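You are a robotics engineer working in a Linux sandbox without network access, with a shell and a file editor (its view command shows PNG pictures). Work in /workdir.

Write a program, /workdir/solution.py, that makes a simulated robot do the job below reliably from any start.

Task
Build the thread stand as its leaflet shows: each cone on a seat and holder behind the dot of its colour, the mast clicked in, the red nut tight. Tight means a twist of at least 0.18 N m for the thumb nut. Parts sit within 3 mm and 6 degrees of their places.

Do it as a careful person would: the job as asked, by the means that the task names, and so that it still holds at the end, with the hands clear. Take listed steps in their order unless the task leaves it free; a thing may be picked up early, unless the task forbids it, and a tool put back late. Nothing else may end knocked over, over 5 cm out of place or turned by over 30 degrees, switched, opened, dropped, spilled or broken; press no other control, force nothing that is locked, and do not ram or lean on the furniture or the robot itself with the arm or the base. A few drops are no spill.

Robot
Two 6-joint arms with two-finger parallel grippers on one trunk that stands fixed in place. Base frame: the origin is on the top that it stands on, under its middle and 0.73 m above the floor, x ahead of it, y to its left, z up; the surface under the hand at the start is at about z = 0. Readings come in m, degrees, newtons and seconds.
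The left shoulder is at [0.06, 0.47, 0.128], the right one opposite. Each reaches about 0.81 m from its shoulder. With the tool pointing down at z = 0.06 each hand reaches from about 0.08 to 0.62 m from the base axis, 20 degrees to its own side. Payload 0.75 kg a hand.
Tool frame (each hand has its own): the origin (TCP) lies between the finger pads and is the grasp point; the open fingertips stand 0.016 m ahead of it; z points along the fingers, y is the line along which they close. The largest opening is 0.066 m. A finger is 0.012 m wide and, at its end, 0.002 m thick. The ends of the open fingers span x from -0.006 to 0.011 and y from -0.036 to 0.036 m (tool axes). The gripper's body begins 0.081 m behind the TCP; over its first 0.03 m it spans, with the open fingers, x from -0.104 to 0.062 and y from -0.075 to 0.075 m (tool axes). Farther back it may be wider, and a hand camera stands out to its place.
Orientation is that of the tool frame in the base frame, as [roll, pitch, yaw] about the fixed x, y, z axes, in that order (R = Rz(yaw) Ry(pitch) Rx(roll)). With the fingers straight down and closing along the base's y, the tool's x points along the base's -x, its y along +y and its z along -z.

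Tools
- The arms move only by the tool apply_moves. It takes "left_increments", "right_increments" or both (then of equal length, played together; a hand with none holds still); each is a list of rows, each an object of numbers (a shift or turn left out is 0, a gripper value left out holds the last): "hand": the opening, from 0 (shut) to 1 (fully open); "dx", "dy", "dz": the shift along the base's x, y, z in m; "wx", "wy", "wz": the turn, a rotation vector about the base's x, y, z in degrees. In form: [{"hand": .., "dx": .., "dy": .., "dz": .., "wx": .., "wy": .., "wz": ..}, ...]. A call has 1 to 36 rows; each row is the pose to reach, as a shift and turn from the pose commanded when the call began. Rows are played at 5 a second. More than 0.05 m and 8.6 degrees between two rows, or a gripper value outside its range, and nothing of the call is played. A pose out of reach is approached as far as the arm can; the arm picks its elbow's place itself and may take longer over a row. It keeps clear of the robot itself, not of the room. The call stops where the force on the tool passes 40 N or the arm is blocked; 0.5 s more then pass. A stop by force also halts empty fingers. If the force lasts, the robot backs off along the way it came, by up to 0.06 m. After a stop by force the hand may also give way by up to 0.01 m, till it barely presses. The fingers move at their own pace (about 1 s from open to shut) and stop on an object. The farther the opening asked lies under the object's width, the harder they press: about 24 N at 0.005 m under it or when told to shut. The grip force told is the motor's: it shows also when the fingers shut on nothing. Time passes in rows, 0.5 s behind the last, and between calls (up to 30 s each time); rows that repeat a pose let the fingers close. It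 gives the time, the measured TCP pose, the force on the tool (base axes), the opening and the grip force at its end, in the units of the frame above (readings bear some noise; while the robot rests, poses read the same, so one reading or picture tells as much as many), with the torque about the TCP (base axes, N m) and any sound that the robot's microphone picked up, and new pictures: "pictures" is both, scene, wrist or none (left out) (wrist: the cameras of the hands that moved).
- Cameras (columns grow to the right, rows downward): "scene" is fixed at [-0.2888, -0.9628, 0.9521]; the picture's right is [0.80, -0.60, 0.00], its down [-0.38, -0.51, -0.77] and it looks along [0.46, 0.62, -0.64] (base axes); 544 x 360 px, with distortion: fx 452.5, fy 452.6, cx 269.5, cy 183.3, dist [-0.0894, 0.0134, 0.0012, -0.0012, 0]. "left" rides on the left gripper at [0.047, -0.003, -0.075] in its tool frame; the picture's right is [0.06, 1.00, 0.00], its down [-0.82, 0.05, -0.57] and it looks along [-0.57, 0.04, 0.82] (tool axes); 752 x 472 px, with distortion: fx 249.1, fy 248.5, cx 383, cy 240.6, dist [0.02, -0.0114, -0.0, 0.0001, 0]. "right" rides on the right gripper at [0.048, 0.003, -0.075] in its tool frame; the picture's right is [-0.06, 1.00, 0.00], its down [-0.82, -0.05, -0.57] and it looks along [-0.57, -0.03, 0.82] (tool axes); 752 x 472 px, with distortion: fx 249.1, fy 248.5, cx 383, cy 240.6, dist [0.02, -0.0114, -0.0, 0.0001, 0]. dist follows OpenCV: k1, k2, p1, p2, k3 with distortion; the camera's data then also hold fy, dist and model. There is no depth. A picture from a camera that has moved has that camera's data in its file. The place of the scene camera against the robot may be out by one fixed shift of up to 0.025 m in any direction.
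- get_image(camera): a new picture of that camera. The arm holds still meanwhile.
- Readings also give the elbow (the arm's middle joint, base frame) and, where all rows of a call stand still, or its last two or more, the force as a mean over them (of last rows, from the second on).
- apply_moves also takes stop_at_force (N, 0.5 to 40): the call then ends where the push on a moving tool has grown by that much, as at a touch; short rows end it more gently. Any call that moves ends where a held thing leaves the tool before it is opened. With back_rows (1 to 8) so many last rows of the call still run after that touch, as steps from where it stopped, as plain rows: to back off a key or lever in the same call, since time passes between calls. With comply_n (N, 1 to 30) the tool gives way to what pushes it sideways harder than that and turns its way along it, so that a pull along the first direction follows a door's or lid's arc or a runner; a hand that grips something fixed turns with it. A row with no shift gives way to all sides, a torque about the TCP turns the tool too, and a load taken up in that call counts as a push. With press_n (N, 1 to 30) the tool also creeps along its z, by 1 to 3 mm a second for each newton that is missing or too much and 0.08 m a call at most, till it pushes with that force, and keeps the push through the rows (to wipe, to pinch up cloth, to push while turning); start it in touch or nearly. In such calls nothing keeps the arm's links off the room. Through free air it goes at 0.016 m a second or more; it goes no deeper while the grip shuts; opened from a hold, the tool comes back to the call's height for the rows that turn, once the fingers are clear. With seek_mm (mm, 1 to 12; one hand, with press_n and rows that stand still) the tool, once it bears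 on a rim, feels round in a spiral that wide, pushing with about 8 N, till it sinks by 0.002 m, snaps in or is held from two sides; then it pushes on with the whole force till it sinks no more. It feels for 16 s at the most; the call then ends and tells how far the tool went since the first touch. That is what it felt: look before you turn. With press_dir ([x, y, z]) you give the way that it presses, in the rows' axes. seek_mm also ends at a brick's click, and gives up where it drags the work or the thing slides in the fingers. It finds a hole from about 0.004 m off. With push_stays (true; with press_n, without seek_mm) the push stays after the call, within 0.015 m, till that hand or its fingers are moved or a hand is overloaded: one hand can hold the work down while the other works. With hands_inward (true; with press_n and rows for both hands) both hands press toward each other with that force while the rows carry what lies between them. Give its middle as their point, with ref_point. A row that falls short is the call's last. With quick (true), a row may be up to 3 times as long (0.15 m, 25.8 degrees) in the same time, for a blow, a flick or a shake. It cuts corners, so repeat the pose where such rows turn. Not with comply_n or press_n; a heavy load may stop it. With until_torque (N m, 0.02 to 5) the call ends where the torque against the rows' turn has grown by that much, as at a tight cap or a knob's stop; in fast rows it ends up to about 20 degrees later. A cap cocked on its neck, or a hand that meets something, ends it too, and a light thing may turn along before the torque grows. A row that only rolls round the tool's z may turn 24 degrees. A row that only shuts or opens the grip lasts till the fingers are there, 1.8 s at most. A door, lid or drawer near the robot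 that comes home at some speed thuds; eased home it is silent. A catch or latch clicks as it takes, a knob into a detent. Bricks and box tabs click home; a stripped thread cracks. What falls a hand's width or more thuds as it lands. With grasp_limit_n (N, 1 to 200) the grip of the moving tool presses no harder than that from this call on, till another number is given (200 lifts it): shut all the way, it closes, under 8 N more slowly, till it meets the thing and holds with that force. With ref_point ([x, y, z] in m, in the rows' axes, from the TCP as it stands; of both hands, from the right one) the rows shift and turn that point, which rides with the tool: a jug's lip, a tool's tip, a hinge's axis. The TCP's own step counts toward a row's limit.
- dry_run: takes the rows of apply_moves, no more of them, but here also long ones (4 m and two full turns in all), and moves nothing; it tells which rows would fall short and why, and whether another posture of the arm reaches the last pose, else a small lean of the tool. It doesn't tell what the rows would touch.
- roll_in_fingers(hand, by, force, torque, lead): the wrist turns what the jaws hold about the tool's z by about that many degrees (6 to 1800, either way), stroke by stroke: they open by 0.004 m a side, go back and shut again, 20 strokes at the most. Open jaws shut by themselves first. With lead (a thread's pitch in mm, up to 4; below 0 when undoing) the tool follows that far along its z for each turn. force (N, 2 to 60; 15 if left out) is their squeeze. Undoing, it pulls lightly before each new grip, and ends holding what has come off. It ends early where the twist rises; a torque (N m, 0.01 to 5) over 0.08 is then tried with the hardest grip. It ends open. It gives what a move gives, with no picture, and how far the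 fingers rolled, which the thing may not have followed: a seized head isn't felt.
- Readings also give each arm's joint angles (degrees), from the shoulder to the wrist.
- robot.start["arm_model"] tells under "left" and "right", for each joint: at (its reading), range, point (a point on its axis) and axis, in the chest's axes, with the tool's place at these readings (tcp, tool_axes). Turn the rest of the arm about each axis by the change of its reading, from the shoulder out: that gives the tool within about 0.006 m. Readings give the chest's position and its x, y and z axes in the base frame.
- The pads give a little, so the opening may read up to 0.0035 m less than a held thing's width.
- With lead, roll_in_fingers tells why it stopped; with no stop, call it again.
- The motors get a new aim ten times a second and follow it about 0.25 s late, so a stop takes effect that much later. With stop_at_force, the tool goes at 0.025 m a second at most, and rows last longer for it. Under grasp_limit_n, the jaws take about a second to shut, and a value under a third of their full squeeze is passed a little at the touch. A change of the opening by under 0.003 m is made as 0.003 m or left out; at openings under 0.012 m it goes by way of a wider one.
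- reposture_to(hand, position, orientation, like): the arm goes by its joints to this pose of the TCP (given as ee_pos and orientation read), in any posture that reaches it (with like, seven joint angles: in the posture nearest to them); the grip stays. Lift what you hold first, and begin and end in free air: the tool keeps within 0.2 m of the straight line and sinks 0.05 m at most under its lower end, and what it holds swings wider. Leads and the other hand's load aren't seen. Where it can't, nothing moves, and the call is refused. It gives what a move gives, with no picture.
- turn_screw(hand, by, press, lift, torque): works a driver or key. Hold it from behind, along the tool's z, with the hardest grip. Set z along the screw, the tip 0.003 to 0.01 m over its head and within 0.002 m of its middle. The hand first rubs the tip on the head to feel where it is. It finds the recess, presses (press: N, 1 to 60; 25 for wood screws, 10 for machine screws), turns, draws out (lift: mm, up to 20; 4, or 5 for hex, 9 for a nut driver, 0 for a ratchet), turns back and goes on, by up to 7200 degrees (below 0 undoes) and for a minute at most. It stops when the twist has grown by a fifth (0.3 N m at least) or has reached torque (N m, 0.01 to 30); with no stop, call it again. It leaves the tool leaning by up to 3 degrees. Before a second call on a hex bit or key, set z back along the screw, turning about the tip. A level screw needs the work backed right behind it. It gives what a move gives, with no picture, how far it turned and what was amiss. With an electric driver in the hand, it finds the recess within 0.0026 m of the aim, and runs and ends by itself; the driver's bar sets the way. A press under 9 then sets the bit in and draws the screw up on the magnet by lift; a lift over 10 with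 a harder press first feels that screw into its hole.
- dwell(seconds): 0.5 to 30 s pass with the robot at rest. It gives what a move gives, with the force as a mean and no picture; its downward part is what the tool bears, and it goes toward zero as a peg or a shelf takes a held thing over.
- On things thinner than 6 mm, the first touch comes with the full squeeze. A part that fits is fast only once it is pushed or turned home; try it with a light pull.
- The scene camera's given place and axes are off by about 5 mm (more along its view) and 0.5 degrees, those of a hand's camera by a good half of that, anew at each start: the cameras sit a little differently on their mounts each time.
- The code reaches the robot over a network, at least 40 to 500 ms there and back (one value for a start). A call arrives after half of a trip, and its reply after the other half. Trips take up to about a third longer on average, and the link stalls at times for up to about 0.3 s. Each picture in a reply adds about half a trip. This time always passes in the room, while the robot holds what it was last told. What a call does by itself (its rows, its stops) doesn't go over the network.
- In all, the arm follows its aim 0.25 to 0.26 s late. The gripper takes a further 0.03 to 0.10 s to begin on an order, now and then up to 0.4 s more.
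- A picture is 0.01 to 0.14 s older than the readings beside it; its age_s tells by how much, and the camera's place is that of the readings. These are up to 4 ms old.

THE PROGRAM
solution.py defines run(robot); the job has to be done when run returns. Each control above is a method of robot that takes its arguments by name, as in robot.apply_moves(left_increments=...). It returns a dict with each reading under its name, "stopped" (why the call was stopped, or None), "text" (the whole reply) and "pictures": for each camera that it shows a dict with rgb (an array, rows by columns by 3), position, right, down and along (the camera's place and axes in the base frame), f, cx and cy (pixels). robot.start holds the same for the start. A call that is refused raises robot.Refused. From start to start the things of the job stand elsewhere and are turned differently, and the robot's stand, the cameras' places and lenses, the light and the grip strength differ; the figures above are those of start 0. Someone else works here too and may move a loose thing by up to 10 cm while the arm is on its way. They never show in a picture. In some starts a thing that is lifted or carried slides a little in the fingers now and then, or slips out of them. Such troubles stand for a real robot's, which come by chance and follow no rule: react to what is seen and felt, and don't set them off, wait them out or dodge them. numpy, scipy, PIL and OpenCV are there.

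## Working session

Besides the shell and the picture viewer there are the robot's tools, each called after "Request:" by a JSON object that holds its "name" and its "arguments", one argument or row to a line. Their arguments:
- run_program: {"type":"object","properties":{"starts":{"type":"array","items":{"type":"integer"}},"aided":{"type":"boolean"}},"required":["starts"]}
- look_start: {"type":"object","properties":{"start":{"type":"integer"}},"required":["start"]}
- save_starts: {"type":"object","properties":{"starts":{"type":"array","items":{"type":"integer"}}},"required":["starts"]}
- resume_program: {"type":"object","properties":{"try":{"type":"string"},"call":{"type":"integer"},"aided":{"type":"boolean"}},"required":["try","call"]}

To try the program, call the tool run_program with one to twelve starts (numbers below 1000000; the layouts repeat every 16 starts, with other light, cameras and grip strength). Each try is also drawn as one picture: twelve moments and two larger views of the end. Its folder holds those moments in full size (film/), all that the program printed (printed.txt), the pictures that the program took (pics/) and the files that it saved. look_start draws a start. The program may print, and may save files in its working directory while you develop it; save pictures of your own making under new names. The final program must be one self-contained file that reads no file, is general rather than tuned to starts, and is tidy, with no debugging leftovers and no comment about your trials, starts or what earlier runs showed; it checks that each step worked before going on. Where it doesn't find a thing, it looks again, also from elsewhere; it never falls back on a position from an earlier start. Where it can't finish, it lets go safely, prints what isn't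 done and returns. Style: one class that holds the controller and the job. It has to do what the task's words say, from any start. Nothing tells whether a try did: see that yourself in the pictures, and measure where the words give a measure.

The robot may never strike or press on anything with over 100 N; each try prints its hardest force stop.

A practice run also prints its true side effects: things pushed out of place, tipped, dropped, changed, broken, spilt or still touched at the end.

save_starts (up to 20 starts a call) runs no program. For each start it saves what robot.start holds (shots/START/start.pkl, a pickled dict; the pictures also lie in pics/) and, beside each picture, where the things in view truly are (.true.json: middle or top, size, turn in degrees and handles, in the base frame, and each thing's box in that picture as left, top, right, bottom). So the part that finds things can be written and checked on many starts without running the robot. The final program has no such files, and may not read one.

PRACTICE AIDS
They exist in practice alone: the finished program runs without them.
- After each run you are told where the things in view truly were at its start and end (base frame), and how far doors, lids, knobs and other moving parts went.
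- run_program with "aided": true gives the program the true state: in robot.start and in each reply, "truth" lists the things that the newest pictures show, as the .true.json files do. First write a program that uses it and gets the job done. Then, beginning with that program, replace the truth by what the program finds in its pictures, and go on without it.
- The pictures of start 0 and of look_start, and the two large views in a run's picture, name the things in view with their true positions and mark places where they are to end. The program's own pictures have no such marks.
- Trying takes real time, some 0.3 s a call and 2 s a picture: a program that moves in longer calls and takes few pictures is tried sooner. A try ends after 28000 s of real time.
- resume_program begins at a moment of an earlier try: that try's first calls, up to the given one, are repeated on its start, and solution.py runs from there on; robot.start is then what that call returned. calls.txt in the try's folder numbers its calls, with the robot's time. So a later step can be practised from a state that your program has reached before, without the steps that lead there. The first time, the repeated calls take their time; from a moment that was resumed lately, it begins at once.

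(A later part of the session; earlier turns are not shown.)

```bash
cd /workdir && ls && cat mk.sh && wc -l src/*.py && awk 'length>120 {print FILENAME":"FNR": "$0}' src/*.py | grep -v 'dbg('
```

```text
__pycache__
build.py
dev
final.py
layout.py
mk.sh
pics
runs
shots
show_true.py
solution.py
src
start0
#!/bin/bash
# usage: mk.sh [state.pkl to resume from]
cd /workdir; python3 - "$1" <<'PY'
import glob,sys,os
parts=[open(f).read().rstrip('\n') for f in sorted(glob.glob('src/[0-9]*.py'))]
out=parts[0]
for p in parts[1:]: out+=('\n\n' if p.startswith('    ') else '\n\n\n')+p
tail=open('dev/tail.py').read()
if sys.argv[1]: tail=tail.replace('_RESUME = None','_RESUME = %r'%os.path.abspath(sys.argv[1]))
if os.environ.get('DROPS'): tail=tail.replace('_DROPS = {}','_DROPS = dict(%s)'%os.environ['DROPS'])
open('build.py','w').write(out+'\n'); open('solution.py','w').write(out+'\n'+tail)
PY
python3 -m py_compile solution.py
grep -v 'dbg(' build.py > final.py; [ -n "$FINAL" ] && cp final.py solution.py; python3 -m py_compile final.py
   70 src/00_head.py
  103 src/10_geo.py
  201 src/20_shapes.py
  198 src/30_vision.py
  255 src/40_arm.py
  146 src/50_see.py
  172 src/55_find.py
  131 src/60_plan.py
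  379 src/70_handle.py
 1655 total
src/20_shapes.py:106:     "mast": make_shape(mast_solids(0), turns=4, grip=144 * MM, width=16 * MM, falls=(0, 90), askew=(7, 65, 80, 100, 115)),
src/30_vision.py:173:         if len(poses) < most and near.sum() < max(2, most - 12) and not any(n and r is rest for n, (_, r) in zip(near, poses)):
src/40_arm.py:36:         camera[:3, :3] = Rotation.from_matrix(np.transpose([picture[k] for k in ("right", "down", "along")])).as_matrix()
src/40_arm.py:181:                     np.minimum.at(columns[-1], rows, (points[rows, at] @ planes[:, :3].T + planes[:, 3]).max(1) - radii[at])
src/40_arm.py:240:                 return not self.play(arm, np.vstack([rows for leg in legs for rows in (leg, leg[-1:])]), opening)["stopped"]
src/50_see.py:32:                 cv2.fillConvexPoly(covered, cv2.convexHull(project(lens, corners)[0].clip(-9e3, 9e3).astype(np.int32)), 1)
src/50_see.py:44:         fit = fit_outline([lens], [fingers], spread_of(3, 3, 3, 0.15, 0.15, 0.15), arm.told_mount, (), (26, 14, 8, 4, 3, 2))
src/50_see.py:64:         exact = fit_outline([view], [Record(shape=t.shape, pose=fit.pose @ inverse(self.plate.pose) @ t.pose) for t in stand],
src/50_see.py:109:         usable = np.isfinite(q[:, 0]) & (np.abs(tools[:, 1, 3]) < 0.62) & ((tools[:, 1, 3] < 0.3) | (tools[:, 0, 3] < 0.3))
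src/55_find.py:27:         found = [thing(kind, pose, colour) for pose in likely_poses(view, shape, colour, resting(shape, 0), within, most)]
src/55_find.py:50:         kind, colour, but = ("mast in block", "wood", (part, self.block)) if part.kind == "mast" else (part.kind, part.colour, (part,))
src/55_find.py:87:             guesses += [(pose, spread_of(6, 6, 5, 7, 7, 7)) for pose in likely_poses(views[0], shape, "wood", rests, within, 14)]
src/60_plan.py:12:             costs[able] = (3 * ((1 - gaps / 0.025).clip(0) ** 4).sum(1) + ((1 - margins / (18 * DEG)).clip(0) ** 2).sum(1)
src/60_plan.py:77:         sides = [rest for tilt in part.shape.falls[1:2] for rest in resting(part.shape, tilt * DEG, np.arange(8) * np.pi / 4)]
src/70_handle.py:69:                 slid = Record(shape=held.part.shape, pose=shift(z=-sunk) @ pads @ turn(1, swing) @ inverse(pads) @ held.part.pose)
src/70_handle.py:89:         strength = np.linalg.norm(cv2.remap(view.gradients[1], pixels.astype(np.float32), None, cv2.INTER_CUBIC).mean(1), axis=1)
src/70_handle.py:107:         fit = fit_outline([view], top, spread_of(3, 3, 1.5, 0.25, 0.25, 1), top[0].pose @ shift(z=0.19), others, (10, 7, 5, 3, 2))
src/70_handle.py:341:             self.sites += [site(kind, colour if kind == "cone" else None, self.plate, shift(0, y, PLATE_TOP + height), PIN_TOP)
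```

```bash
cd /workdir && cat src/00_head.py src/10_geo.py src/20_shapes.py
```

```text
"""Builds the thread stand with two arms and their hand cameras.

The parts are found by fitting their known outlines to the pictures.  The screwed-down base
plate serves as a gauge, against which each arm's readings are calibrated.
"""
import itertools
from types import SimpleNamespace as Record

import cv2
import numpy as np
from scipy.optimize import least_squares
from scipy.sparse.csgraph import dijkstra
from scipy.spatial import ConvexHull
from scipy.spatial.transform import Rotation

MM, DEG = 1e-3, np.pi / 180

# The arm.  Joints: waist, shoulder, elbow, roll, pitch, spin.
SHOULDER = {"left": np.array([0.06, 0.47, 0.128]), "right": np.array([0.06, -0.47, 0.128])}
UPPER_ARM, FOREARM, HAND_LENGTH = 0.30584, 0.30, 0.1997
JOINT_AXES = (2, 1, 1, 0, 1, 0)
JOINT_LOW = np.array([-150, -150, 20, -120, 18, -162]) * DEG
JOINT_HIGH = np.array([150, -14, 155, 120, 120, 162]) * DEG
LINK_WEIGHTS = ((1, (0.15, 0, 0), 7.8), (2, (0.15, 0, 0), 7.8), (6, (0, 0, -0.12), 6.9))
FRICTION_LEAD = np.array([0.14, 0.42, 0.42, 0.1, 0.16, 0.14]) * DEG
LEAD_PER_LOAD = np.array([0, 0.12, 0, 0, 0, 0]) * DEG
SAG_PER_LOAD = np.array([0, 0.21, 0.1, 0.7, 0.7, 0]) * DEG
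SHOULDER_GUARD = 0.082  # the robot keeps the gripper's body this far from its own shoulder
FULL_OPENING = 0.066
PAD = np.array([2.5, 0, 9.0]) * MM
PARKED = {"left": (0.22, 0.33, 0.30), "right": (0.27, -0.45, 0.30)}
LEANS = np.array([0, 10, 20, 30, 40, -12]) * DEG
LEANS_AFTER_FALL = np.array([0, 20, -20, 40, 50, -45, 70, -70, 90, -90, 115, -115, 135, -135]) * DEG
HOVER = 10 * MM
NUDGES = ((0, 0), (0, 0), (2, 0), (-2, 0), (0, 2), (0, -2), (4, 0), (-4, 0), (6.5, 0), (-6.5, 0))  # mm

# One finger in mm: along the tool's x, outward from its pad, along the tool's z.
FINGER_HULLS = (
    ((9, 0, 17), (-1, 0, 17), (9, 2, 17), (-1, 2, 17), (-21, 4, -40), (-20, 4, -58), (20, 29, -41),
     (4, 28, -72), (18, 2, -35)),
    ((25, 23, -42), (25, 36.5, -43), (23, 29, -51), (14, 31, -69), (-9, 29, -71), (-21, 7, -64),
     (20, 3.5, -40)))
FINGER_EDGE = ((13.87, 15.1, -11.63), (8.86, 0.31, 16.82), (-1.02, -0.12, 15.66), (-21, 5.38, -39.78))

# The stand, in its plate's frame: x ahead, y along the pins, z up from the table.
PLATE_TOP, PIN_TOP, SOCKET_TOP = 11.8 * MM, 80 * MM, 41 * MM
PIN_Y = np.array([134.3, 52.1, -52.1, -134.3]) * MM
DOT_X, DOT_RADIUS = -42.5 * MM, 9.5 * MM
MAST_FOOT = 10.5 * MM  # above the table, while the mast waits in its wooden block
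PITCH, THREAD_LENGTH = 1.25 * MM, 7 * MM
TIGHT = 0.32  # N m, well above the 0.18 asked for
CONE_COLOURS = ("yellow", "green", "purple", "pink")
KIT = (*(("cone", colour, 1) for colour in CONE_COLOURS), ("seat", "black", 4), ("holder", "white", 4),
       ("nut", "red", 1), ("collar", "brass", 1), ("bar", "grey", 1), ("mast in block", "wood", 1))

# Ranges of log(R/G), log(B/G) and G, with the table's wood as the white reference.
WOOD = np.array([200.0, 148.0, 85.0])
COLOURS = {
    "yellow": ((0.1, 0.55), (-9, -0.8), (50, 999)),
    "green": ((-9, -0.2), (-9, 0.1), (25, 999)),
    "purple": ((0.15, 9), (0.15, 9), (0, 999)),
    "pink": ((0.3, 0.95), (-0.15, 0.15), (45, 999)),
    "red": ((0.62, 9), (-0.5, 0.0), (0, 999)),
    "brass": ((0.15, 0.7), (-9, -0.7), (0, 999)),
    "black": ((-0.2, 0.25), (-0.38, 0.2), (0, 115)),
    "grey": ((-0.15, 0.2), (-0.33, 0.15), (70, 230)),
    "white": ((-0.15, 0.2), (-0.38, 0.15), (100, 999)),
    "steel": ((-0.2, 0.2), (-0.4, 0.25), (35, 999)),
    "wood": ((0.16, 0.6), (-0.95, -0.33), (30, 999)),
}
# ---------------------------------------------------------------- geometry

def turn(axis, angle):
    """4x4 rotation(s) about the axis 0, 1 or 2."""
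    angle = np.asarray(angle, float)
    m = np.zeros(angle.shape + (4, 4))
    i, j = (axis + 1) % 3, (axis + 2) % 3
    m[..., axis, axis] = m[..., 3, 3] = 1
    m[..., i, i] = m[..., j, j] = np.cos(angle)
    m[..., j, i] = np.sin(angle)
    m[..., i, j] = -m[..., j, i]
    return m


def shift(x=0.0, y=0.0, z=0.0):
    """4x4 translation(s)."""
    offset = np.stack(np.broadcast_arrays(x, y, z), -1)
    m = np.tile(np.eye(4), offset.shape[:-1] + (1, 1))
    m[..., :3, 3] = offset
    return m


def inverse(m):
    return np.linalg.inv(m)


def apply(m, points):
    return points @ np.swapaxes(m[..., :3, :3], -1, -2) + (m[..., None, :3, 3] if m.ndim > 2 else m[:3, 3])


def from_twist(twist):
    m = shift(*twist[:3])
    m[:3, :3] = Rotation.from_rotvec(twist[3:]).as_matrix()
    return m


def to_twist(m):
    return np.r_[m[:3, 3], Rotation.from_matrix(m[:3, :3]).as_rotvec()]


def difference(a, b):
    """Shift and rotation vector, in the outer axes, that lead from pose b to pose a."""
    return np.r_[a[:3, 3] - b[:3, 3], Rotation.from_matrix(a[:3, :3] @ b[:3, :3].T).as_rotvec()]


def moved(m, step):
    """The pose m shifted and turned about its own origin by a step in the outer axes."""
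    return shift(*m[:3, 3]) @ from_twist(step) @ shift(*-m[:3, 3]) @ m


def yaw_of(m):
    return np.arctan2(m[1, 0], m[0, 0])


def pointing(yaw, lean):
    """Tool orientation: fingers down, then swung by lean toward the heading yaw."""
    return turn(2, yaw) @ turn(1, np.pi - np.asarray(lean))


# ---------------------------------------------------------------- arm kinematics

def link_frames(side, q):
    """Frames of the six joints and of the tool, shape (..., 7, 4, 4)."""
    frame, frames = shift(*SHOULDER[side]), []
    for j, (axis, length) in enumerate(zip(JOINT_AXES, (0, 0, UPPER_ARM, FOREARM, 0, 0))):
        frame = frame @ shift(length) @ turn(axis, q[..., j])
        frames.append(frame)
    frames.append(frame @ shift(HAND_LENGTH) @ turn(1, np.pi / 2))
    return np.stack(frames, -3)


def forward(side, q):
    return link_frames(side, q)[..., 6, :, :]


def joints_for(side, tool):
    """Elbow-up joint angles for the tool pose(s); NaN where out of reach."""
    wrist = tool[..., :3, 3] - HAND_LENGTH * tool[..., :3, 2] - SHOULDER[side]
    cosine = ((wrist ** 2).sum(-1) - UPPER_ARM ** 2 - FOREARM ** 2) / (2 * UPPER_ARM * FOREARM)
    elbow = np.arccos(np.where(np.abs(cosine) < 1, cosine, np.nan))
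    waist = np.arctan2(wrist[..., 1], wrist[..., 0])
    shoulder = (-np.arctan2(wrist[..., 2], np.hypot(wrist[..., 0], wrist[..., 1]))
                - np.arctan2(FOREARM * np.sin(elbow), UPPER_ARM + FOREARM * cosine))
    w = turn(1, -shoulder - elbow) @ turn(2, -waist) @ tool @ turn(1, -np.pi / 2)
    return np.stack([waist, shoulder, elbow, np.arctan2(w[..., 1, 0], -w[..., 2, 0]),
                     np.arccos(np.clip(w[..., 0, 0], -1, 1)), np.arctan2(w[..., 0, 1], w[..., 0, 2])], -1)


def gravity_load(q):
    """Rough torque (N m) that the arm's own weight puts on each joint."""
    frames = link_frames("left", q)
    load = np.zeros(q.shape)
    for link, place, weight in LINK_WEIGHTS:
        point = frames[..., link, :3, :] @ np.r_[place, 1]
        for j in range(1, min(link, 4) + 1):
            lever, axis = point - frames[..., j, :3, 3], frames[..., j, :3, JOINT_AXES[j]]
            load[..., j] += weight * (axis[..., 1] * lever[..., 0] - axis[..., 0] * lever[..., 1])
    return load


def friction(q):
    """How far each joint's aim has to lead it before it moves."""
    return FRICTION_LEAD + LEAD_PER_LOAD * np.abs(gravity_load(q))
# ---------------------------------------------------------------- shapes (given in mm)

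SAMPLE_UNITS = np.array([MM, MM, MM, 1, 1, 1])


def circle(radius, z, x=0.0, y=0.0):
    """Samples of a level circle, each a point and its tangent."""
    count = int(np.clip(1.5 * radius, 10, 36))
    a = (np.arange(count) + 0.5) * 2 * np.pi / count
    return np.c_[x + radius * np.cos(a), y + radius * np.sin(a), z + 0 * a, -np.sin(a), np.cos(a), 0 * a]


def polyline(corners, spacing=5.0):
    samples = []
    for a, b in zip(np.array(corners[:-1], float), np.array(corners[1:], float)):
        length = np.linalg.norm(b - a)
        t = np.linspace(0, 1, int(np.clip(length / spacing, 3, 24)) + 2)[1:-1, None]
        samples.append(np.c_[a + t * (b - a), 0 * t + (b - a) / length])
    return np.vstack(samples)


def rectangle(half_x, half_y, z, x=0.0, y=0.0):
    return [(x + a * half_x, y + b * half_y, z) for a, b in ((1, 1), (-1, 1), (-1, -1), (1, -1), (1, 1))]


def lathe(r0, z0, r1, z1, x=0.0, y=0.0, rounded=False):
    """A truncated cone about an upright axis; rounded rims show only against the background."""
    a = np.arange(16) * np.pi / 8
    corners = np.vstack([np.c_[x + r * np.cos(a), y + r * np.sin(a), z + 0 * a] for r, z in ((r0, z0), (r1, z1))])
    rims = [circle(r0, z0, x, y), circle(r1, z1, x, y)]
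    return Record(corners=corners, flanks=[(r0, z0, r1, z1, x, y)], edges=[] if rounded else rims,
                  brows=rims if rounded else [])


def cuboid(half_x, half_y, z0, z1, x=0.0, y=0.0):
    low, high = rectangle(half_x, half_y, z0, x, y), rectangle(half_x, half_y, z1, x, y)
    posts = [polyline(pair) for pair in zip(low[1:], high[1:])]
    return Record(corners=np.array(low[1:] + high[1:], float), flanks=[], brows=[],
                  edges=[polyline(low), polyline(high)] + posts)


def surface_points(corners, spacing):
    """Points spread over the convex hull of the corners."""
    corners = np.array(corners, float)
    weights = np.array([(a, b, 24 - a - b) for a in range(25) for b in range(25 - a)]) / 24
    points = np.vstack([corners] + [weights @ corners[face] for face in ConvexHull(corners).simplices])
    return points[np.unique(np.round(points / spacing), axis=0, return_index=True)[1]]


def make_shape(solids, marks=(), **facts):
    """A union of convex solids with marks on it; the first solid bears the thing's colour."""
    corners = [s.corners * MM for s in solids]
    middle = corners[0].mean(0)
    levels = np.linspace(-0.8, 0.8, 5)[:, None, None]
    along = np.eye(3)[np.ptp(corners[0], axis=0).argmax()]
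    spokes = (corners[0] - middle)[::max(1, len(corners[0]) // 8)]
    probes = middle + 0.6 * spokes * (1 - along) + levels * along * np.abs(spokes @ along)[:, None]
    if solids[0].flanks and along[2] == 0:
        probes = middle + 0.7 * (corners[0] - middle)[16:]
    return Record(
        corners=corners, middle=middle, probes=probes.reshape(-1, 3),
        reach=max(np.linalg.norm(c - middle, axis=1).max() for c in corners),
        height=max(c[:, 2].max() for c in corners),
        planes=[np.unique(ConvexHull(c).equations.round(7), axis=0) for c in corners],
        edges=np.vstack([e for s in solids for e in s.edges] + list(marks)) * SAMPLE_UNITS,
        brows=np.vstack([np.zeros((0, 6))] + [e for s in solids for e in s.brows]) * SAMPLE_UNITS,
        flanks=[f for s in solids for f in s.flanks],
        skin=np.vstack([surface_points(s.corners, 9) for s in solids]) * MM, **facts)


def bore(radius, *heights):
    return [circle(radius, z) for z in heights]


def leaflet_solid():
    face = [(0, 212, 0), (0, -212, 0), (140, -212, 264), (140, 212, 264)]
    return Record(corners=np.array(face + [(195, 212, 0), (195, -212, 0)], float),
                  edges=[polyline(face + face[:1])], flanks=[], brows=[])


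def mast_solids(z):
    return [cuboid(8, 8, z, z + 164.5), cuboid(5.35, 5.35, z + 164.5, z + 175.5), lathe(4, z + 175.5, 4, z + 199),
            lathe(4, z + 199, 3.1, z + 201)]


# turns: the shape's symmetry (0: round); grip: the height at which it is taken; falls and askew: the
# tilts in degrees at which it may lie after a fall, flat or propped on something.
BLOCK_SOLIDS = [cuboid(28.2, 28.2, 0, 9), cuboid(18, 18, 9, 39.4)]
SHAPES = {
    "plate": make_shape(
        [cuboid(47.55, 174.3, 0, 11.8, -8.75), cuboid(15, 15, 11.8, 41)]
        + [lathe(3.9, 11.8, 3.9, 74, 0, y) for y in PIN_Y / MM] + [lathe(3.9, 74, 2, 80, 0, y) for y in PIN_Y / MM],
        [circle(9.5, 11.8, -42.5, y) for y in PIN_Y / MM] + [polyline(rectangle(8.2, 8.2, 41))]
        + [circle(4.5, 11.8, x, y) for x in (-44, 30) for y in (-93, 93)]),
    "leaflet": make_shape([leaflet_solid()]),
    "block": make_shape(BLOCK_SOLIDS, [polyline(rectangle(10, 10, 39.4))], turns=4),
    "mast in block": make_shape(BLOCK_SOLIDS + mast_solids(MAST_FOOT / MM), turns=4),
    "seat": make_shape([lathe(27.6, 0.8, 27.7, 11, rounded=True)], bore(4.3, 0, 11),
                       turns=0, grip=10.5 * MM, width=55.4 * MM, falls=(0,), askew=(12, 25, 40, 60, 80)),
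    "holder": make_shape([lathe(17.4, 0.8, 14.7, 34.4, rounded=True), lathe(14.7, 34.4, 11.3, 41, rounded=True)],
                         bore(4.3, 0, 41) + bore(11.3, 41),
                         turns=0, grip=27 * MM, width=30 * MM, falls=(0, 94.6, 180), askew=(20, 45, 70, 115)),
    "cone": make_shape([lathe(27.7, 9.6, 21.4, 94, rounded=True), lathe(11, 98, 11, 108),
                        lathe(24, 0, 27.7, 9.6, rounded=True)], bore(8.7, 108),
                       turns=0, grip=76 * MM, width=46.5 * MM, falls=(0, 94.3), askew=(12, 25, 45, 65, 80, 108)),
    "mast": make_shape(mast_solids(0), turns=4, grip=144 * MM, width=16 * MM, falls=(0, 90), askew=(7, 65, 80, 100, 115)),
    "bar": make_shape([cuboid(148, 11, 0, 12)],
                      [circle(r, z, x) for r in (2.7, 5) for z in (0, 12) for x in PIN_Y / MM]
                      + [polyline(rectangle(5.6, 5.6, z)) for z in (0, 12)],
                      turns=2, grip=10.5 * MM, width=22 * MM, falls=(0,), askew=(5, 13, 24)),
    "collar": make_shape([lathe(10.9, 0.6, 10.9, 9.4)], bore(4.3, 0.3) + bore(4.45, 9.1),
                         turns=0, grip=10 * MM, width=21.2 * MM, falls=(0, 90), askew=(30, 60)),
    "nut": make_shape([lathe(15.6, 3.6, 15.6, 16), lathe(8, 0, 8, 3.6)], bore(4.15, 0, 16),
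                      turns=0, grip=12 * MM, width=31 * MM, falls=(0, 90), askew=(20, 40, 65)),
    "arm base": make_shape([lathe(105, 0, 100, 30), lathe(80, 30, 75, 85), lathe(60, 85, 60, 160)]),
    "other kits": make_shape([cuboid(220, 200, 0, 110, 80, 660), cuboid(110, 200, 0, 280, 200, 690),
                            cuboid(220, 200, 0, 110, 80, -690), cuboid(110, 200, 0, 280, 200, -720)]),
    "camera pole": make_shape([lathe(55, 0, 55, 30), lathe(35, 30, 35, 700)]),
}
FINGER_POINTS = np.vstack([surface_points(hull, 8) for hull in FINGER_HULLS]) * MM

# Balls (link, centre, radius) that enclose the arm and the gripper's body.
BALLS = ([(1, (x, 0, 0.06 * x / 0.3 - 0.01), 0.042) for x in np.linspace(0.14, 0.3, 4)]
         + [(2, (x, 0, 0), 0.04) for x in np.linspace(0, 0.3, 7)]
         + [(6, (0, 0, z), 0.04) for z in (-0.17, -0.135)]
         + [(6, (x, y, -0.103), 0.023) for x in (-0.02, 0.015) for y in (-0.055, -0.02, 0.02, 0.055)]
         + [(6, (x, y, z), 0.024) for x, z in ((-0.052, -0.115), (-0.084, -0.106), (0.044, -0.098))
            for y in (-0.012, 0.012)])


def both_fingers(points, opening):
    """Points of one finger, placed on both in the tool's frame."""
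    points = points + [0, opening / 2, 0]
    return np.vstack([points, points * [1, -1, 1]])


def finger_outline(opening):
    edges = polyline(FINGER_EDGE, 1.5) * SAMPLE_UNITS + [0, opening / 2, 0, 0, 0, 0]
    return Record(edges=np.vstack([edges, edges * [1, -1, 1, 1, -1, 1]]), brows=np.zeros((0, 6)), flanks=[], planes=[])


def outline(shape, eye):
    """The samples of a shape's edges and silhouette that the eye sees, all in the shape's frame."""
    behind = shape.brows[:, :3] + 0.1 * (shape.brows[:, :3] - eye)
    samples = [shape.edges, shape.brows[~hidden(shape, eye, behind)]]
    for r0, z0, r1, z1, x, y in shape.flanks:
        dx, dy, dz = eye / MM - (x, y, z0)
        spread = np.arccos(np.clip((r0 + (r1 - r0) * dz / (z1 - z0)) / (np.hypot(dx, dy) + 1e-9), -1, 1))
        for a in np.arctan2(dy, dx) + np.array([spread, -spread]) if 0 < spread < np.pi else ():
            ends = [(x + r * np.cos(a), y + r * np.sin(a), z) for r, z in ((r0, z0), (r1, z1))]
            samples.append(polyline(ends, 4) * SAMPLE_UNITS)
    samples = np.vstack(samples)
    return samples[~hidden(shape, eye, samples[:, :3])]


def hidden(shape, eye, points):
    """Which points the shape hides from the eye; all in the shape's frame."""
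    result = np.zeros(len(points), bool)
    for planes in shape.planes:
        room, rate = -planes[:, 3] - 0.2 * MM - planes[:, :3] @ eye, (points - eye) @ planes[:, :3].T
        t = room / np.where(rate == 0, 1e-12, rate)
        result |= np.where(rate < 0, t, 0).max(1) < np.where(rate >= 0, t, 1).min(1).clip(max=1)
    return result


def distance_to(shape, points):
    """A lower bound of the distance from points in its frame to the shape."""
    return np.min([(points @ p[:, :3].T + p[:, 3]).max(-1) for p in shape.planes], axis=0)


def resting(shape, tilt, yaws=None, level=0.0):
    """The shape so tilted, at this level with its middle over the origin; turned by the yaws, else in
    steps that the search can bridge."""
    tilted = turn(1, tilt)
    corners = apply(tilted, np.vstack(shape.corners))
    x, y, _ = apply(tilted, shape.middle)
    if yaws is None:
        span = 2 * np.pi / (shape.turns if tilt == 0 and shape.turns else 1)
        radius = np.abs(corners[:, :2] - (x, y)).max() * (1 if shape.turns else np.sin(tilt))
        yaws = np.linspace(0, span, int(span * radius / (6 * MM)) + 1, endpoint=False)
    return list(turn(2, yaws) @ shift(-x, -y, level - corners[:, 2].min()) @ tilted)


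def thing(kind, pose, colour=None):
    return Record(kind=kind, shape=SHAPES[kind], pose=pose, colour=colour, placed=False, lost=False, failures=[])


def middle_of(part):
    return apply(part.pose, part.shape.middle)


def squared(part):
    """The part's pose without the slight tilt or roll that a fit leaves and that it can't have at rest."""
    x, y, z = part.pose[2, :3]
    if z > np.cos(5 * DEG):
        return shift(*middle_of(part)) @ turn(2, yaw_of(part.pose)) @ shift(*-part.shape.middle)
    return part.pose @ turn(2, np.arctan(y / x)) if abs(x) > 0.7 else part.pose


def spread_of(x, y, z, about_x, about_y, about_z):
    return np.array([x * MM, y * MM, z * MM, about_x * DEG, about_y * DEG, about_z * DEG])
```

```bash
cd /workdir && cat src/30_vision.py src/40_arm.py
```

```text
# ---------------------------------------------------------------- pictures

def project(view, points):
    """Pixels and depths of points in the base frame."""
    local = apply(view.from_base, points)
    depth = np.maximum(local[..., 2], 1e-3)
    return local[..., :2] / depth[..., None] * view.focal + view.centre, depth


def back_project(view, pixels, height):
    """Where the pixels' rays meet a level plane."""
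    rays = np.c_[(pixels - view.centre) / view.focal, np.ones(len(pixels))] @ view.camera[:3, :3].T
    eye = view.camera[:3, 3]
    return eye + rays * ((height - eye[2]) / np.minimum(rays[:, 2:], -1e-3))


def lookup(image, pixels, *layer):
    """Values at the pixels; those outside the picture get the value of its rim."""
    rows, columns = image.shape[-2:]
    at = (pixels + 0.5).astype(int)
    return image[layer + (at[..., 1].clip(0, rows - 1), at[..., 0].clip(0, columns - 1))]


def colour_mask(view, colour):
    if "tones" not in view.cache:
        smooth = view.image + 1
        green, blue = smooth[..., 1] / smooth[..., 0], smooth[..., 2] / smooth[..., 0]
        wood = (0.62 < green) & (green < 0.86) & (0.3 < blue) & (blue < 0.6) & (smooth[..., 0] > 80) & view.clear
        level = np.median(smooth[wood][::7], 0) if wood.sum() > 4000 else view.arm.wood
        view.arm.wood = level
        r, g, b = np.moveaxis(smooth * (WOOD / level).astype(np.float32), -1, 0)
        view.cache["tones"] = np.log(r / g), np.log(b / g), g
    if colour not in view.cache:
        view.cache[colour] = np.all([(low < tone) & (tone < high) for tone, (low, high)
                                     in zip(view.cache["tones"], COLOURS[colour])], axis=0)
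    return view.cache[colour]


def edge_layers(view):
    """For eight directions, how well an edge that runs so shows near each pixel."""
    if "edges" not in view.cache:
        gx, gy = view.gradients
        xx, xy, yy = (gx * gx).sum(2), (gx * gy).sum(2), (gy * gy).sum(2)
        layers = []
        for a in np.arange(8) * np.pi / 8:
            across = xx * float(np.sin(a) ** 2) - xy * float(np.sin(2 * a)) + yy * float(np.cos(a) ** 2)
            layer = np.square(np.square(across / (xx + yy + 1e-3))) * across / (across + 40)
            layers.append(cv2.blur(cv2.dilate(layer, np.ones((3, 3), np.uint8)), (3, 3)))
        view.cache["edges"] = np.array(layers)
    return view.cache["edges"]


def visible_outline(view, shape, pose, others):
    """Points of the outline that the view shows, their pixels and normals, and their share of the outline."""
    eye = view.camera[:3, 3]
    samples = outline(shape, apply(inverse(pose), eye))
    points = apply(pose, samples[:, :3])
    pixels, depth = project(view, points)
    run = project(view, points + 1e-4 * samples[:, 3:] @ pose[:3, :3].T)[0] - pixels
    normals = np.c_[-run[:, 1], run[:, 0]] / (np.linalg.norm(run, axis=1, keepdims=True) + 1e-12)
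    seen = lookup(view.clear, pixels) & (depth > 0.02)
    for other in others:
        if not seen.any():
            break
        into = inverse(other.pose)
        start, ends = apply(into, eye), apply(into, points[seen])
        rays, to_middle = ends - start, other.shape.middle - start
        t = (rays @ to_middle / (rays ** 2).sum(1)).clip(0, 1)
        if (np.linalg.norm(t[:, None] * rays - to_middle, axis=1) < other.shape.reach).any():
            seen[seen] = ~hidden(other.shape, start, ends)
    return points[seen], pixels[seen], normals[seen], seen.sum() / max(len(seen), 1)


def nearest_edges(view, pixels, normals, reach):
    """Offset along each normal to the likeliest edge, and that edge's strength."""
    steps = np.arange(-reach - 0.5, reach + 0.6, 0.5)
    at = (pixels[:, None] + steps[:, None] * normals[:, None]).astype(np.float32)
    gx, gy = (cv2.remap(g, at, None, cv2.INTER_CUBIC) for g in view.gradients)
    nx, ny = normals[:, 0, None, None], normals[:, 1, None, None]
    across, along = np.linalg.norm(gx * nx + gy * ny, axis=2), np.linalg.norm(gy * nx - gx * ny, axis=2)
    before, here, after = across[:, :-2], across[:, 1:-1], across[:, 2:]
    strength = np.where((here >= before) & (here > after), here - along[:, 1:-1], 0).clip(0)
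    best = np.arange(len(pixels)), (strength * np.exp(-2 * (steps[1:-1] / reach) ** 2)).argmax(1)
    bend = np.minimum(before[best] - 2 * here[best] + after[best], -1e-6)
    return steps[1:-1][best[1]] + (0.25 * (before[best] - after[best]) / bend).clip(-0.5, 0.5), strength[best]


def edge_terms(view, body, others, frame, reach):
    """For each outline point in view: the offset to its edge, that edge's strength, the blur to allow,
    and how the offset changes with a twist of the body in the frame."""
    seen = [visible_outline(view, t.shape, t.pose, [o for o in [*body, *others] if o is not t]) for t in body]
    points, pixels, normals = (np.vstack([s[k] for s in seen]) for k in range(3))
    if not len(points):
        return np.zeros((0, 9)), 0.0
    blur = np.hypot(0.6, 0.2 * MM * view.focal[0] / project(view, points)[1])
    nudged = project(view, points + 1e-5 * frame[:3, :3].T[:, None])[0]
    pull = ((nudged - pixels) * normals).sum(-1).T / 1e-5
    return np.column_stack([*nearest_edges(view, pixels, normals, reach), blur, pull,
                            np.cross(apply(inverse(frame), points), pull)]), seen[0][3]


def fit_outline(views, things, spread, frame=None, others=(), reaches=(6, 4, 3, 2)):
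    """Moves the things, as one body, till their outlines lie on the pictures' edges.

    spread is how far they may be off: shifts and turns in the axes of the frame.
    The result's pose is that of the first thing.
    """
    frame = shift(*things[0].pose[:3, 3]) if frame is None else frame
    into, prior, twist = inverse(frame), np.diag(1 / np.square(spread)), np.zeros(6)
    fit = Record(pose=things[0].pose, support=0.0, shown=0.0, count=0, information=0 * prior)
    for reach in reaches:
        body = [Record(shape=t.shape, pose=frame @ from_twist(twist) @ into @ t.pose) for t in things]
        terms, shown = zip(*(edge_terms(view, body, others, frame, reach) for view in views))
        terms = np.vstack(terms)
        if len(terms) < 10:
            fit.support = 0.0
            return fit
        (offsets, strength, blur), rates, step = terms[:, :3].T, terms[:, 3:], np.zeros(6)
        for scale in reach * np.array([0.9, 0.6, 0.45, 0.4, 0.4]):
            weights = (strength / 15).clip(0, 1) / (1 + ((offsets - rates @ step) / scale) ** 2) ** 2 / blur ** 2
            fit.information = rates.T * weights @ rates
            step = np.linalg.solve(fit.information + prior, rates.T @ (weights * offsets) - prior @ twist)
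        twist += step
        fit.pose = frame @ from_twist(twist) @ into @ things[0].pose
        fit.count, fit.shown = len(terms), max(shown)
        fit.support = np.mean((np.abs(offsets - rates @ step) < 1.4 * blur) & (strength > 3))
    return fit


def colour_share(view, colour, points):
    """Along the last axis: the share of the points in clear view that have the colour, and the share in view."""
    pixels = project(view, points)[0]
    clear = lookup(view.clear, pixels)
    return (lookup(colour_mask(view, colour), pixels) & clear).sum(-1) / clear.sum(-1).clip(1), clear.mean(-1)


def edge_scores(view, places, samples):
    """How well the picture's edges match the outline samples, shifted to each of the places."""
    points = places[:, None] + samples[:, :3]
    pixels = project(view, points)[0]
    run = project(view, points + 1e-3 * samples[:, 3:])[0] - pixels
    layer = np.round(np.arctan2(run[..., 1], run[..., 0]) * 8 / np.pi).astype(int) % 8
    clear = lookup(view.clear, pixels)
    return (lookup(edge_layers(view), pixels, layer) * clear).sum(1) / (0.8 * clear.sum(1) + 0.2 * len(samples))


def likely_poses(view, shape, colour, rests, within, most):
    """The best places for the shape in any of its resting poses, by colour and edges."""
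    seeds = cv2.dilate(colour_mask(view, colour).astype(np.uint8), np.ones((5, 5), np.uint8)).astype(bool)
    stride = 2 if len(rests) < 4 else 3
    pixels = stride * np.argwhere((seeds & view.clear)[::stride, ::stride])[:, ::-1]
    found, places, eye = [], {}, view.camera[:3, 3]
    for rest in rests:
        height = round(apply(rest, shape.middle)[2], 4)
        if height not in places:
            points = back_project(view, pixels, height)
            places[height] = points[within(points) & (np.linalg.norm(points - eye, axis=1) < 0.62)] * [1, 1, 0]
        points, probes = places[height], apply(rest, shape.probes)
        for some, need in ((probes[[0, len(probes) // 2, -1]], 0.6), (probes[::3], 0.7)):
            share, seen = colour_share(view, colour, points[:, None] + some)
            points = points[(share >= need) & (seen > 0.3)]
        if len(points):
            samples = outline(shape, apply(inverse(rest), eye - np.median(points, 0)))
            samples = np.c_[apply(rest, samples[:, :3]), samples[:, 3:] @ rest[:3, :3].T]
            for count, keep in ((12, 400), (70, 40)):
                scores = edge_scores(view, points, samples[np.linspace(0, len(samples) - 1, count).astype(int)])
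                order = np.argsort(-scores)[:keep]
                points, scores = points[order], scores[order]
            found += [(score, point, rest) for score, point in zip(scores, points) if score > 0.25]
    poses, taken = [], np.zeros((0, 3))
    for _, point, rest in sorted(found, key=lambda f: -f[0])[:600]:
        near = np.linalg.norm(taken - point, axis=1) < 0.015
        if len(poses) < most and near.sum() < max(2, most - 12) and not any(n and r is rest for n, (_, r) in zip(near, poses)):
            poses.append((point, rest))
            taken = np.vstack([taken, point])
    return [shift(*point) @ rest for point, rest in poses]


def find_dots(view):
    """The plate's pose as its four dots give it, and their colours from left to right; or None."""
    spots = []
    for colour in CONE_COLOURS:
        mask = (colour_mask(view, colour) & view.clear).astype(np.uint8)
        spots.append([])
        for contour in cv2.findContours(mask, cv2.RETR_EXTERNAL, cv2.CHAIN_APPROX_NONE)[0]:
            if 14 < len(contour) < 300:
                rim = back_project(view, contour[:, 0], PLATE_TOP)[:, :2]
                radii = np.linalg.norm(rim - rim.mean(0), axis=1) / DOT_RADIUS
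                if 0.65 < radii.mean() < 1.25 and radii.std() < 0.2:
                    spots[-1].append((colour, rim.mean(0)))
    for row in itertools.product(*spots):
        colours, places = zip(*sorted(row, key=lambda spot: -spot[1][1]))
        middle = np.mean(places, 0)
        along = PIN_Y @ (places - middle) / (PIN_Y @ PIN_Y)
        if abs(np.linalg.norm(along) - 1) < 0.12 and np.abs(places - middle - np.outer(PIN_Y, along)).max() < 0.007:
            pose = shift(*middle) @ turn(2, np.arctan2(-along[0], along[1])) @ shift(-DOT_X)
            return pose, colours
    return None
class Unfinished(Exception):
    """The job can't go on."""


class Setback(Exception):
    """A step has to be begun anew."""


class ThreadStandBuilder:
    """The controller of both arms, and the job."""

    def __init__(self, robot):
        self.robot = robot
        self.random = np.random.default_rng(0)
        self.arms = {side: self.new_arm(side, robot.start) for side in SHOULDER}
        self.fixtures = [thing("arm base", shift(*at[:2])) for at in SHOULDER.values()]
        self.fixtures.append(thing("camera pole", shift()))
        self.parts, self.sightings, self.sites = [], [], []
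        self.plate = self.block = self.leaflet = self.dot_colours = self.current = None
        self.clicked = False
        self.floor = 0.24  # the hands stay above the tallest part until all are found

    # ------------------------------------------------------------ the arms' state

    def new_arm(self, side, reply):
        picture = reply["pictures"][side]
        lens = np.array([[picture["f"], 0, picture["cx"]], [0, picture["fy"], picture["cy"]], [0, 0, 1]])
        size = picture["rgb"].shape[1::-1]
        arm = Record(side=side, held=None, errors=np.zeros(15), lead=np.zeros(6), wood=WOOD, finger_views=[],
                     focal=np.diag(lens)[:2], centre=lens[:2, 2], cameras=[],
                     straighten=cv2.initUndistortRectifyMap(lens, np.array(picture["dist"], float), None, lens, size,
                                                            cv2.CV_32FC2)[0])
        self.take_readings(arm, reply)
        arm.command = forward(side, arm.q - SAG_PER_LOAD * gravity_load(arm.q))
        camera = shift(*picture["position"])
        camera[:3, :3] = Rotation.from_matrix(np.transpose([picture[k] for k in ("right", "down", "along")])).as_matrix()
        arm.mount = arm.told_mount = inverse(forward(side, arm.q)) @ camera
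        return arm

    @staticmethod
    def take_readings(arm, reply):
        pose = shift(*reply[arm.side + "_ee_pos"])
        pose[:3, :3] = Rotation.from_euler("xyz", reply[arm.side + "_orientation"], degrees=True).as_matrix()
        arm.q, arm.opening = joints_for(arm.side, pose), reply[arm.side + "_width"]

    @staticmethod
    def joint_errors(errors, q):
        return errors[:6] + gravity_load(q) * np.r_[0, errors[[6, 7, 8, 8]], 0]

    def tool(self, arm, q=None, errors=None):
        """The true pose of the tool at the joint readings q."""
        q, errors = arm.q if q is None else q, arm.errors if errors is None else errors
        return forward(arm.side, q + self.joint_errors(errors, q)) @ from_twist(errors[9:])

    def solve(self, arm, tool):
        """The joint readings at which the tool truly has this pose; NaN where it can't."""
        q = joints_for(arm.side, tool @ inverse(from_twist(arm.errors[9:])))
        q = q - self.joint_errors(arm.errors, q - arm.errors[:6])
        return np.where(((JOINT_LOW < q) & (q < JOINT_HIGH)).all(-1, keepdims=True), q, np.nan)

    # ------------------------------------------------------------ moving

    def command(self, arm, poses, opening=None, **options):
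        """Sends the poses, as the robot reckons them, in as few calls as it takes."""
        for first in range(0, len(poses), 36):
            rows = [dict(zip(("dx", "dy", "dz", "wx", "wy", "wz"),
                             (difference(pose, arm.command) / [1, 1, 1, DEG, DEG, DEG]).tolist()))
                    for pose in poses[first:first + 36]]
            if opening is not None:
                rows[0]["hand"] = float(np.clip(opening / FULL_OPENING, 0, 1))
            reply = self.robot.apply_moves(**{arm.side + "_increments": rows}, **options)
            self.take_readings(arm, reply)
            arm.command = poses[first + len(rows) - 1]
            self.clicked |= "snap" in reply["text"] or "click" in reply["text"]
            if reply["stopped"] or "press_n" in options:
                self.forget_command(arm)
                break
        self.feel_grip(arm)
        return reply

    def feel_grip(self, arm):
        """Notices from the fingers' opening that the held part has slipped out."""
        if arm.held and arm.opening < arm.held.part.shape.width - 7 * MM:
            part, pose, arm.held = arm.held.part, arm.held.pose, None
            part.pose, part.lost = self.tool(arm) @ pose, True
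            raise Setback(f"the {part.kind} slipped out of the fingers")

    def play(self, arm, path, opening=None, touching=False, **options):
        """Plays joint angles as rows, each led by what sag and friction will take away."""
        aims, lead, previous = [], arm.lead, arm.q
        for q in path:
            most = friction(q)
            lead = (lead + most * (q - previous) / (0.06 * DEG)).clip(-most, most)
            aims.append(q - SAG_PER_LOAD * gravity_load(q) + lead)
            previous = q
        poses = [arm.command]
        for goal in forward(arm.side, np.array(aims)):
            start, step = poses[-1], difference(goal, poses[-1])
            pieces = int(max(np.linalg.norm(step[:3]) / 0.045, np.linalg.norm(step[3:]) / (8 * DEG))) + 1
            poses += [moved(start, step * k / pieces) for k in range(1, pieces + 1)]
        before, arm.lead = arm.q, lead
        reply = self.command(arm, poses[1:], opening, **options)
        if not touching and not reply["stopped"]:
            balanced = arm.q - SAG_PER_LOAD * gravity_load(arm.q)
            implied = joints_for(arm.side, arm.command) - balanced
            arm.lead = np.where(np.abs(arm.q - before) > 0.3 * DEG, lead, implied.clip(-most, most))
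            arm.command = forward(arm.side, balanced + 0.8 * arm.lead + 0.2 * implied)
        return reply

    @staticmethod
    def forget_command(arm):
        """After a call that ended by itself, the robot's aim is where the arm stands."""
        arm.lead = np.zeros(6)
        arm.command = forward(arm.side, arm.q)

    def slide(self, arm, goal, pace=0.015, **options):
        """Moves the tool on a straight line, by pace a row."""
        start = self.tool(arm)
        step = difference(goal, start)
        count = int(max(np.linalg.norm(step[:3]), 0.2 * np.linalg.norm(step[3:])) / pace) + 1
        path = self.solve(arm, np.array([moved(start, step * k / count) for k in range(1, count + 1)]))
        path = path[np.isfinite(path[:, 0])]
        return self.play(arm, np.vstack([path, path[-1:]]) if len(path) else [arm.q], **options)

    def settle(self, arm, goal, across=0.7 * MM, along=1.5 * MM, tries=4):
        """Corrects the tool's pose in free air until the readings agree with the goal."""
        for attempt in range(tries + 1):
            error = difference(goal, self.tool(arm))
            if np.linalg.norm(error[:2]) < across and abs(error[2]) < along and np.linalg.norm(error[3:]) < 0.8 * DEG:
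                return True
            if attempt < tries:
                self.slide(arm, goal)
        return False

    def set_opening(self, arm, opening, **options):
        """Moves only the fingers."""
        row = {"hand": float(np.clip(opening / FULL_OPENING, 0, 1))}
        self.take_readings(arm, self.robot.apply_moves(**{arm.side + "_increments": [row, row]}, **options))

    # ------------------------------------------------------------ keeping clear

    def obstacles(self, *but):
        """The things whose places are known, but for the given ones."""
        but += tuple(arm.held.part for arm in self.arms.values() if arm.held)
        return [t for t in [*self.fixtures, self.plate, self.block, self.leaflet, *self.parts]
                if t and not t.lost and not any(t is other for other in but)]

    def room(self, points, *but):
        """How far the points are from the nearest thing."""
        return np.min([distance_to(t.shape, apply(inverse(t.pose), points)) for t in self.obstacles(*but)], axis=0)

    def balls(self, arm, q):
        frames = link_frames(arm.side, q + arm.errors[:6])
        return np.stack([frames[..., link, :3, :] @ np.r_[at, 1] for link, at, _ in BALLS], -2)

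    def gaps(self, arm, q, opening, obstacles, load=None):
        """For each row of q, the gaps to the table, to the other arm, to the own shoulder and to each solid near by."""
        carried = both_fingers(FINGER_POINTS, opening)
        if load:
            carried = np.vstack([carried, apply(load.pose, load.part.shape.skin)])
        balls, sizes = self.balls(arm, q), np.array([ball[2] for ball in BALLS])
        points = np.concatenate([balls, apply(self.tool(arm, q), carried)], 1)
        radii = np.r_[sizes, np.zeros(len(carried))]
        other, = (a for a in self.arms.values() if a is not arm)
        theirs = np.vstack([self.balls(other, other.q), self.tool(other)[:3, 3]])
        apart = np.linalg.norm(balls[:, :, None] - theirs, axis=3) - sizes[:, None] - np.r_[sizes, 0.07]
        hand = np.r_[[ball[0] == 6 for ball in BALLS], np.ones(len(carried), bool)]
        inward = np.linalg.norm((balls - SHOULDER[arm.side]).clip((-9, -9, 0)), axis=2) - sizes
        columns = [(points[..., 2] - radii)[:, hand].min(1) - self.floor, apart.min((1, 2)) - 0.03,
                   2 * (inward[:, hand[:len(sizes)]].min(1) - SHOULDER_GUARD)]
        for obstacle in obstacles:
            for corners, planes in zip(obstacle.shape.corners, obstacle.shape.planes):
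                corners = apply(obstacle.pose, corners)
                low, high = corners.min(0) - 0.025, corners.max(0) + 0.025
                rows, at = np.nonzero((points[..., 1] + radii > low[1]) & (points[..., 1] - radii < high[1])
                                      & (points[..., 0] + radii > low[0]) & (points[..., 0] - radii < high[0])
                                      & (points[..., 2] - radii < high[2]))
                if len(rows):
                    planes = planes @ inverse(obstacle.pose)
                    columns.append(np.full(len(q), 0.025))
                    np.minimum.at(columns[-1], rows, (points[rows, at] @ planes[:, :3].T + planes[:, 3]).max(1) - radii[at])
        return np.transpose(columns)

    def joint_line(self, arm, a, b, pace):
        step = difference(*self.tool(arm, np.array([b, a])))
        count = int(max(np.linalg.norm(step[:3]), 0.2 * np.abs(b - a).max(), 0.2 * np.linalg.norm(step[3:])) / pace) + 1
        return np.linspace(a, b, count + 1)[1:]

    def via_poses(self, arm, ends):
        """Joint angles over, behind, round and between the two ends of a way."""
        tools, steps = self.tool(arm, ends), np.array([0.02, 0.045, 0.075, 0.11, 0.15, 0.2, 0.25])[:, None]
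        between = self.tool(arm, ends[0] + self.random.uniform(0, 1, (60, 1)) * (ends[1] - ends[0]))
        between = shift(*self.random.uniform((-0.14, -0.12, 0), (0.06, 0.12, 0.22), (60, 3)).T) @ between
        around = self.tool(arm, ends + self.random.normal(0, 10 * DEG, (12, 2, 6)))
        poses = [shift(z=steps) @ tools, tools @ shift(z=-steps[::2]), between, around]
        vias = self.solve(arm, np.vstack([group.reshape(-1, 4, 4) for group in poses]))
        return vias[np.isfinite(vias[:, 0])]

    def route(self, arm, goal, opening, margin, height):
        """The shortest way that, away from its ends, keeps the margin to all things and the height; or None."""
        obstacles, ends = self.obstacles(), np.array([arm.q, goal])
        at_ends = self.gaps(arm, ends, opening, obstacles, arm.held) - 3 * MM

        def clear(q):
            away = self.tool(arm, q)[:, None, :3, 3] - self.tool(arm, ends)[:, :3, 3]
            room = (at_ends.min(1) + 0.25 * np.linalg.norm(away, axis=2)).min(1).clip(max=margin)
            lift = (at_ends[:, 0] - 0.01 + 0.8 * np.linalg.norm(away[..., :2], axis=2)).min(1).clip(max=height)
            gaps = self.gaps(arm, q, opening, obstacles, arm.held)
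            return (gaps.min(1) > room) & (gaps[:, 0] > np.minimum(lift, np.inf if height else room))

        vias = self.via_poses(arm, ends)
        nodes = np.vstack([ends, vias[clear(vias)]])
        places = self.tool(arm, nodes)[:, :3, 3]
        lengths = (np.linalg.norm(places[:, None] - places, axis=2) + 0.01
                   + 0.08 * np.abs(nodes[:, None] - nodes).max(2))
        checked = set()
        for _ in range(150):
            total, before = dijkstra(lengths, indices=1, return_predecessors=True)
            if not np.isfinite(total[0]):
                break
            way = [0]
            while way[-1] != 1:
                way.append(before[way[-1]])
            for a, b in zip(way, way[1:]):
                if (a, b) not in checked and not clear(self.joint_line(arm, nodes[a], nodes[b], 0.012)).all():
                    lengths[a, b] = lengths[b, a] = np.inf
                    break
                checked.add((a, b))
            else:
                return nodes[way]
        return None

    def travel(self, arm, goal, opening=None, height=0.0):
        """Goes to the joint angles round all obstacles, at the height if it can; tells whether it got there."""
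        demands = ((0.016, height), (0.016, height / 2), (0.01, 0), (0.01, 0), (0.005, 0))
        for demand in demands if np.isfinite(goal).all() else ():
            way = self.route(arm, goal, max(arm.opening, opening or 0), *demand)
            if way is not None:
                legs = [self.joint_line(arm, a, b, 0.02 if arm.held else 0.028) for a, b in zip(way, way[1:])]
                return not self.play(arm, np.vstack([rows for leg in legs for rows in (leg, leg[-1:])]), opening)["stopped"]
        return False

    def parking(self, arm):
        return self.solve(arm, shift(*PARKED[arm.side]) @ pointing(0, 0))

    def park(self, arm):
        if np.abs(arm.q - self.parking(arm)).max() > 5 * DEG:
            self.travel(arm, self.parking(arm))

    def engage(self, arm):
        """Gets the other arm out of this one's way."""
        for other in self.arms.values():
            if other is not arm:
                self.park(other)
```

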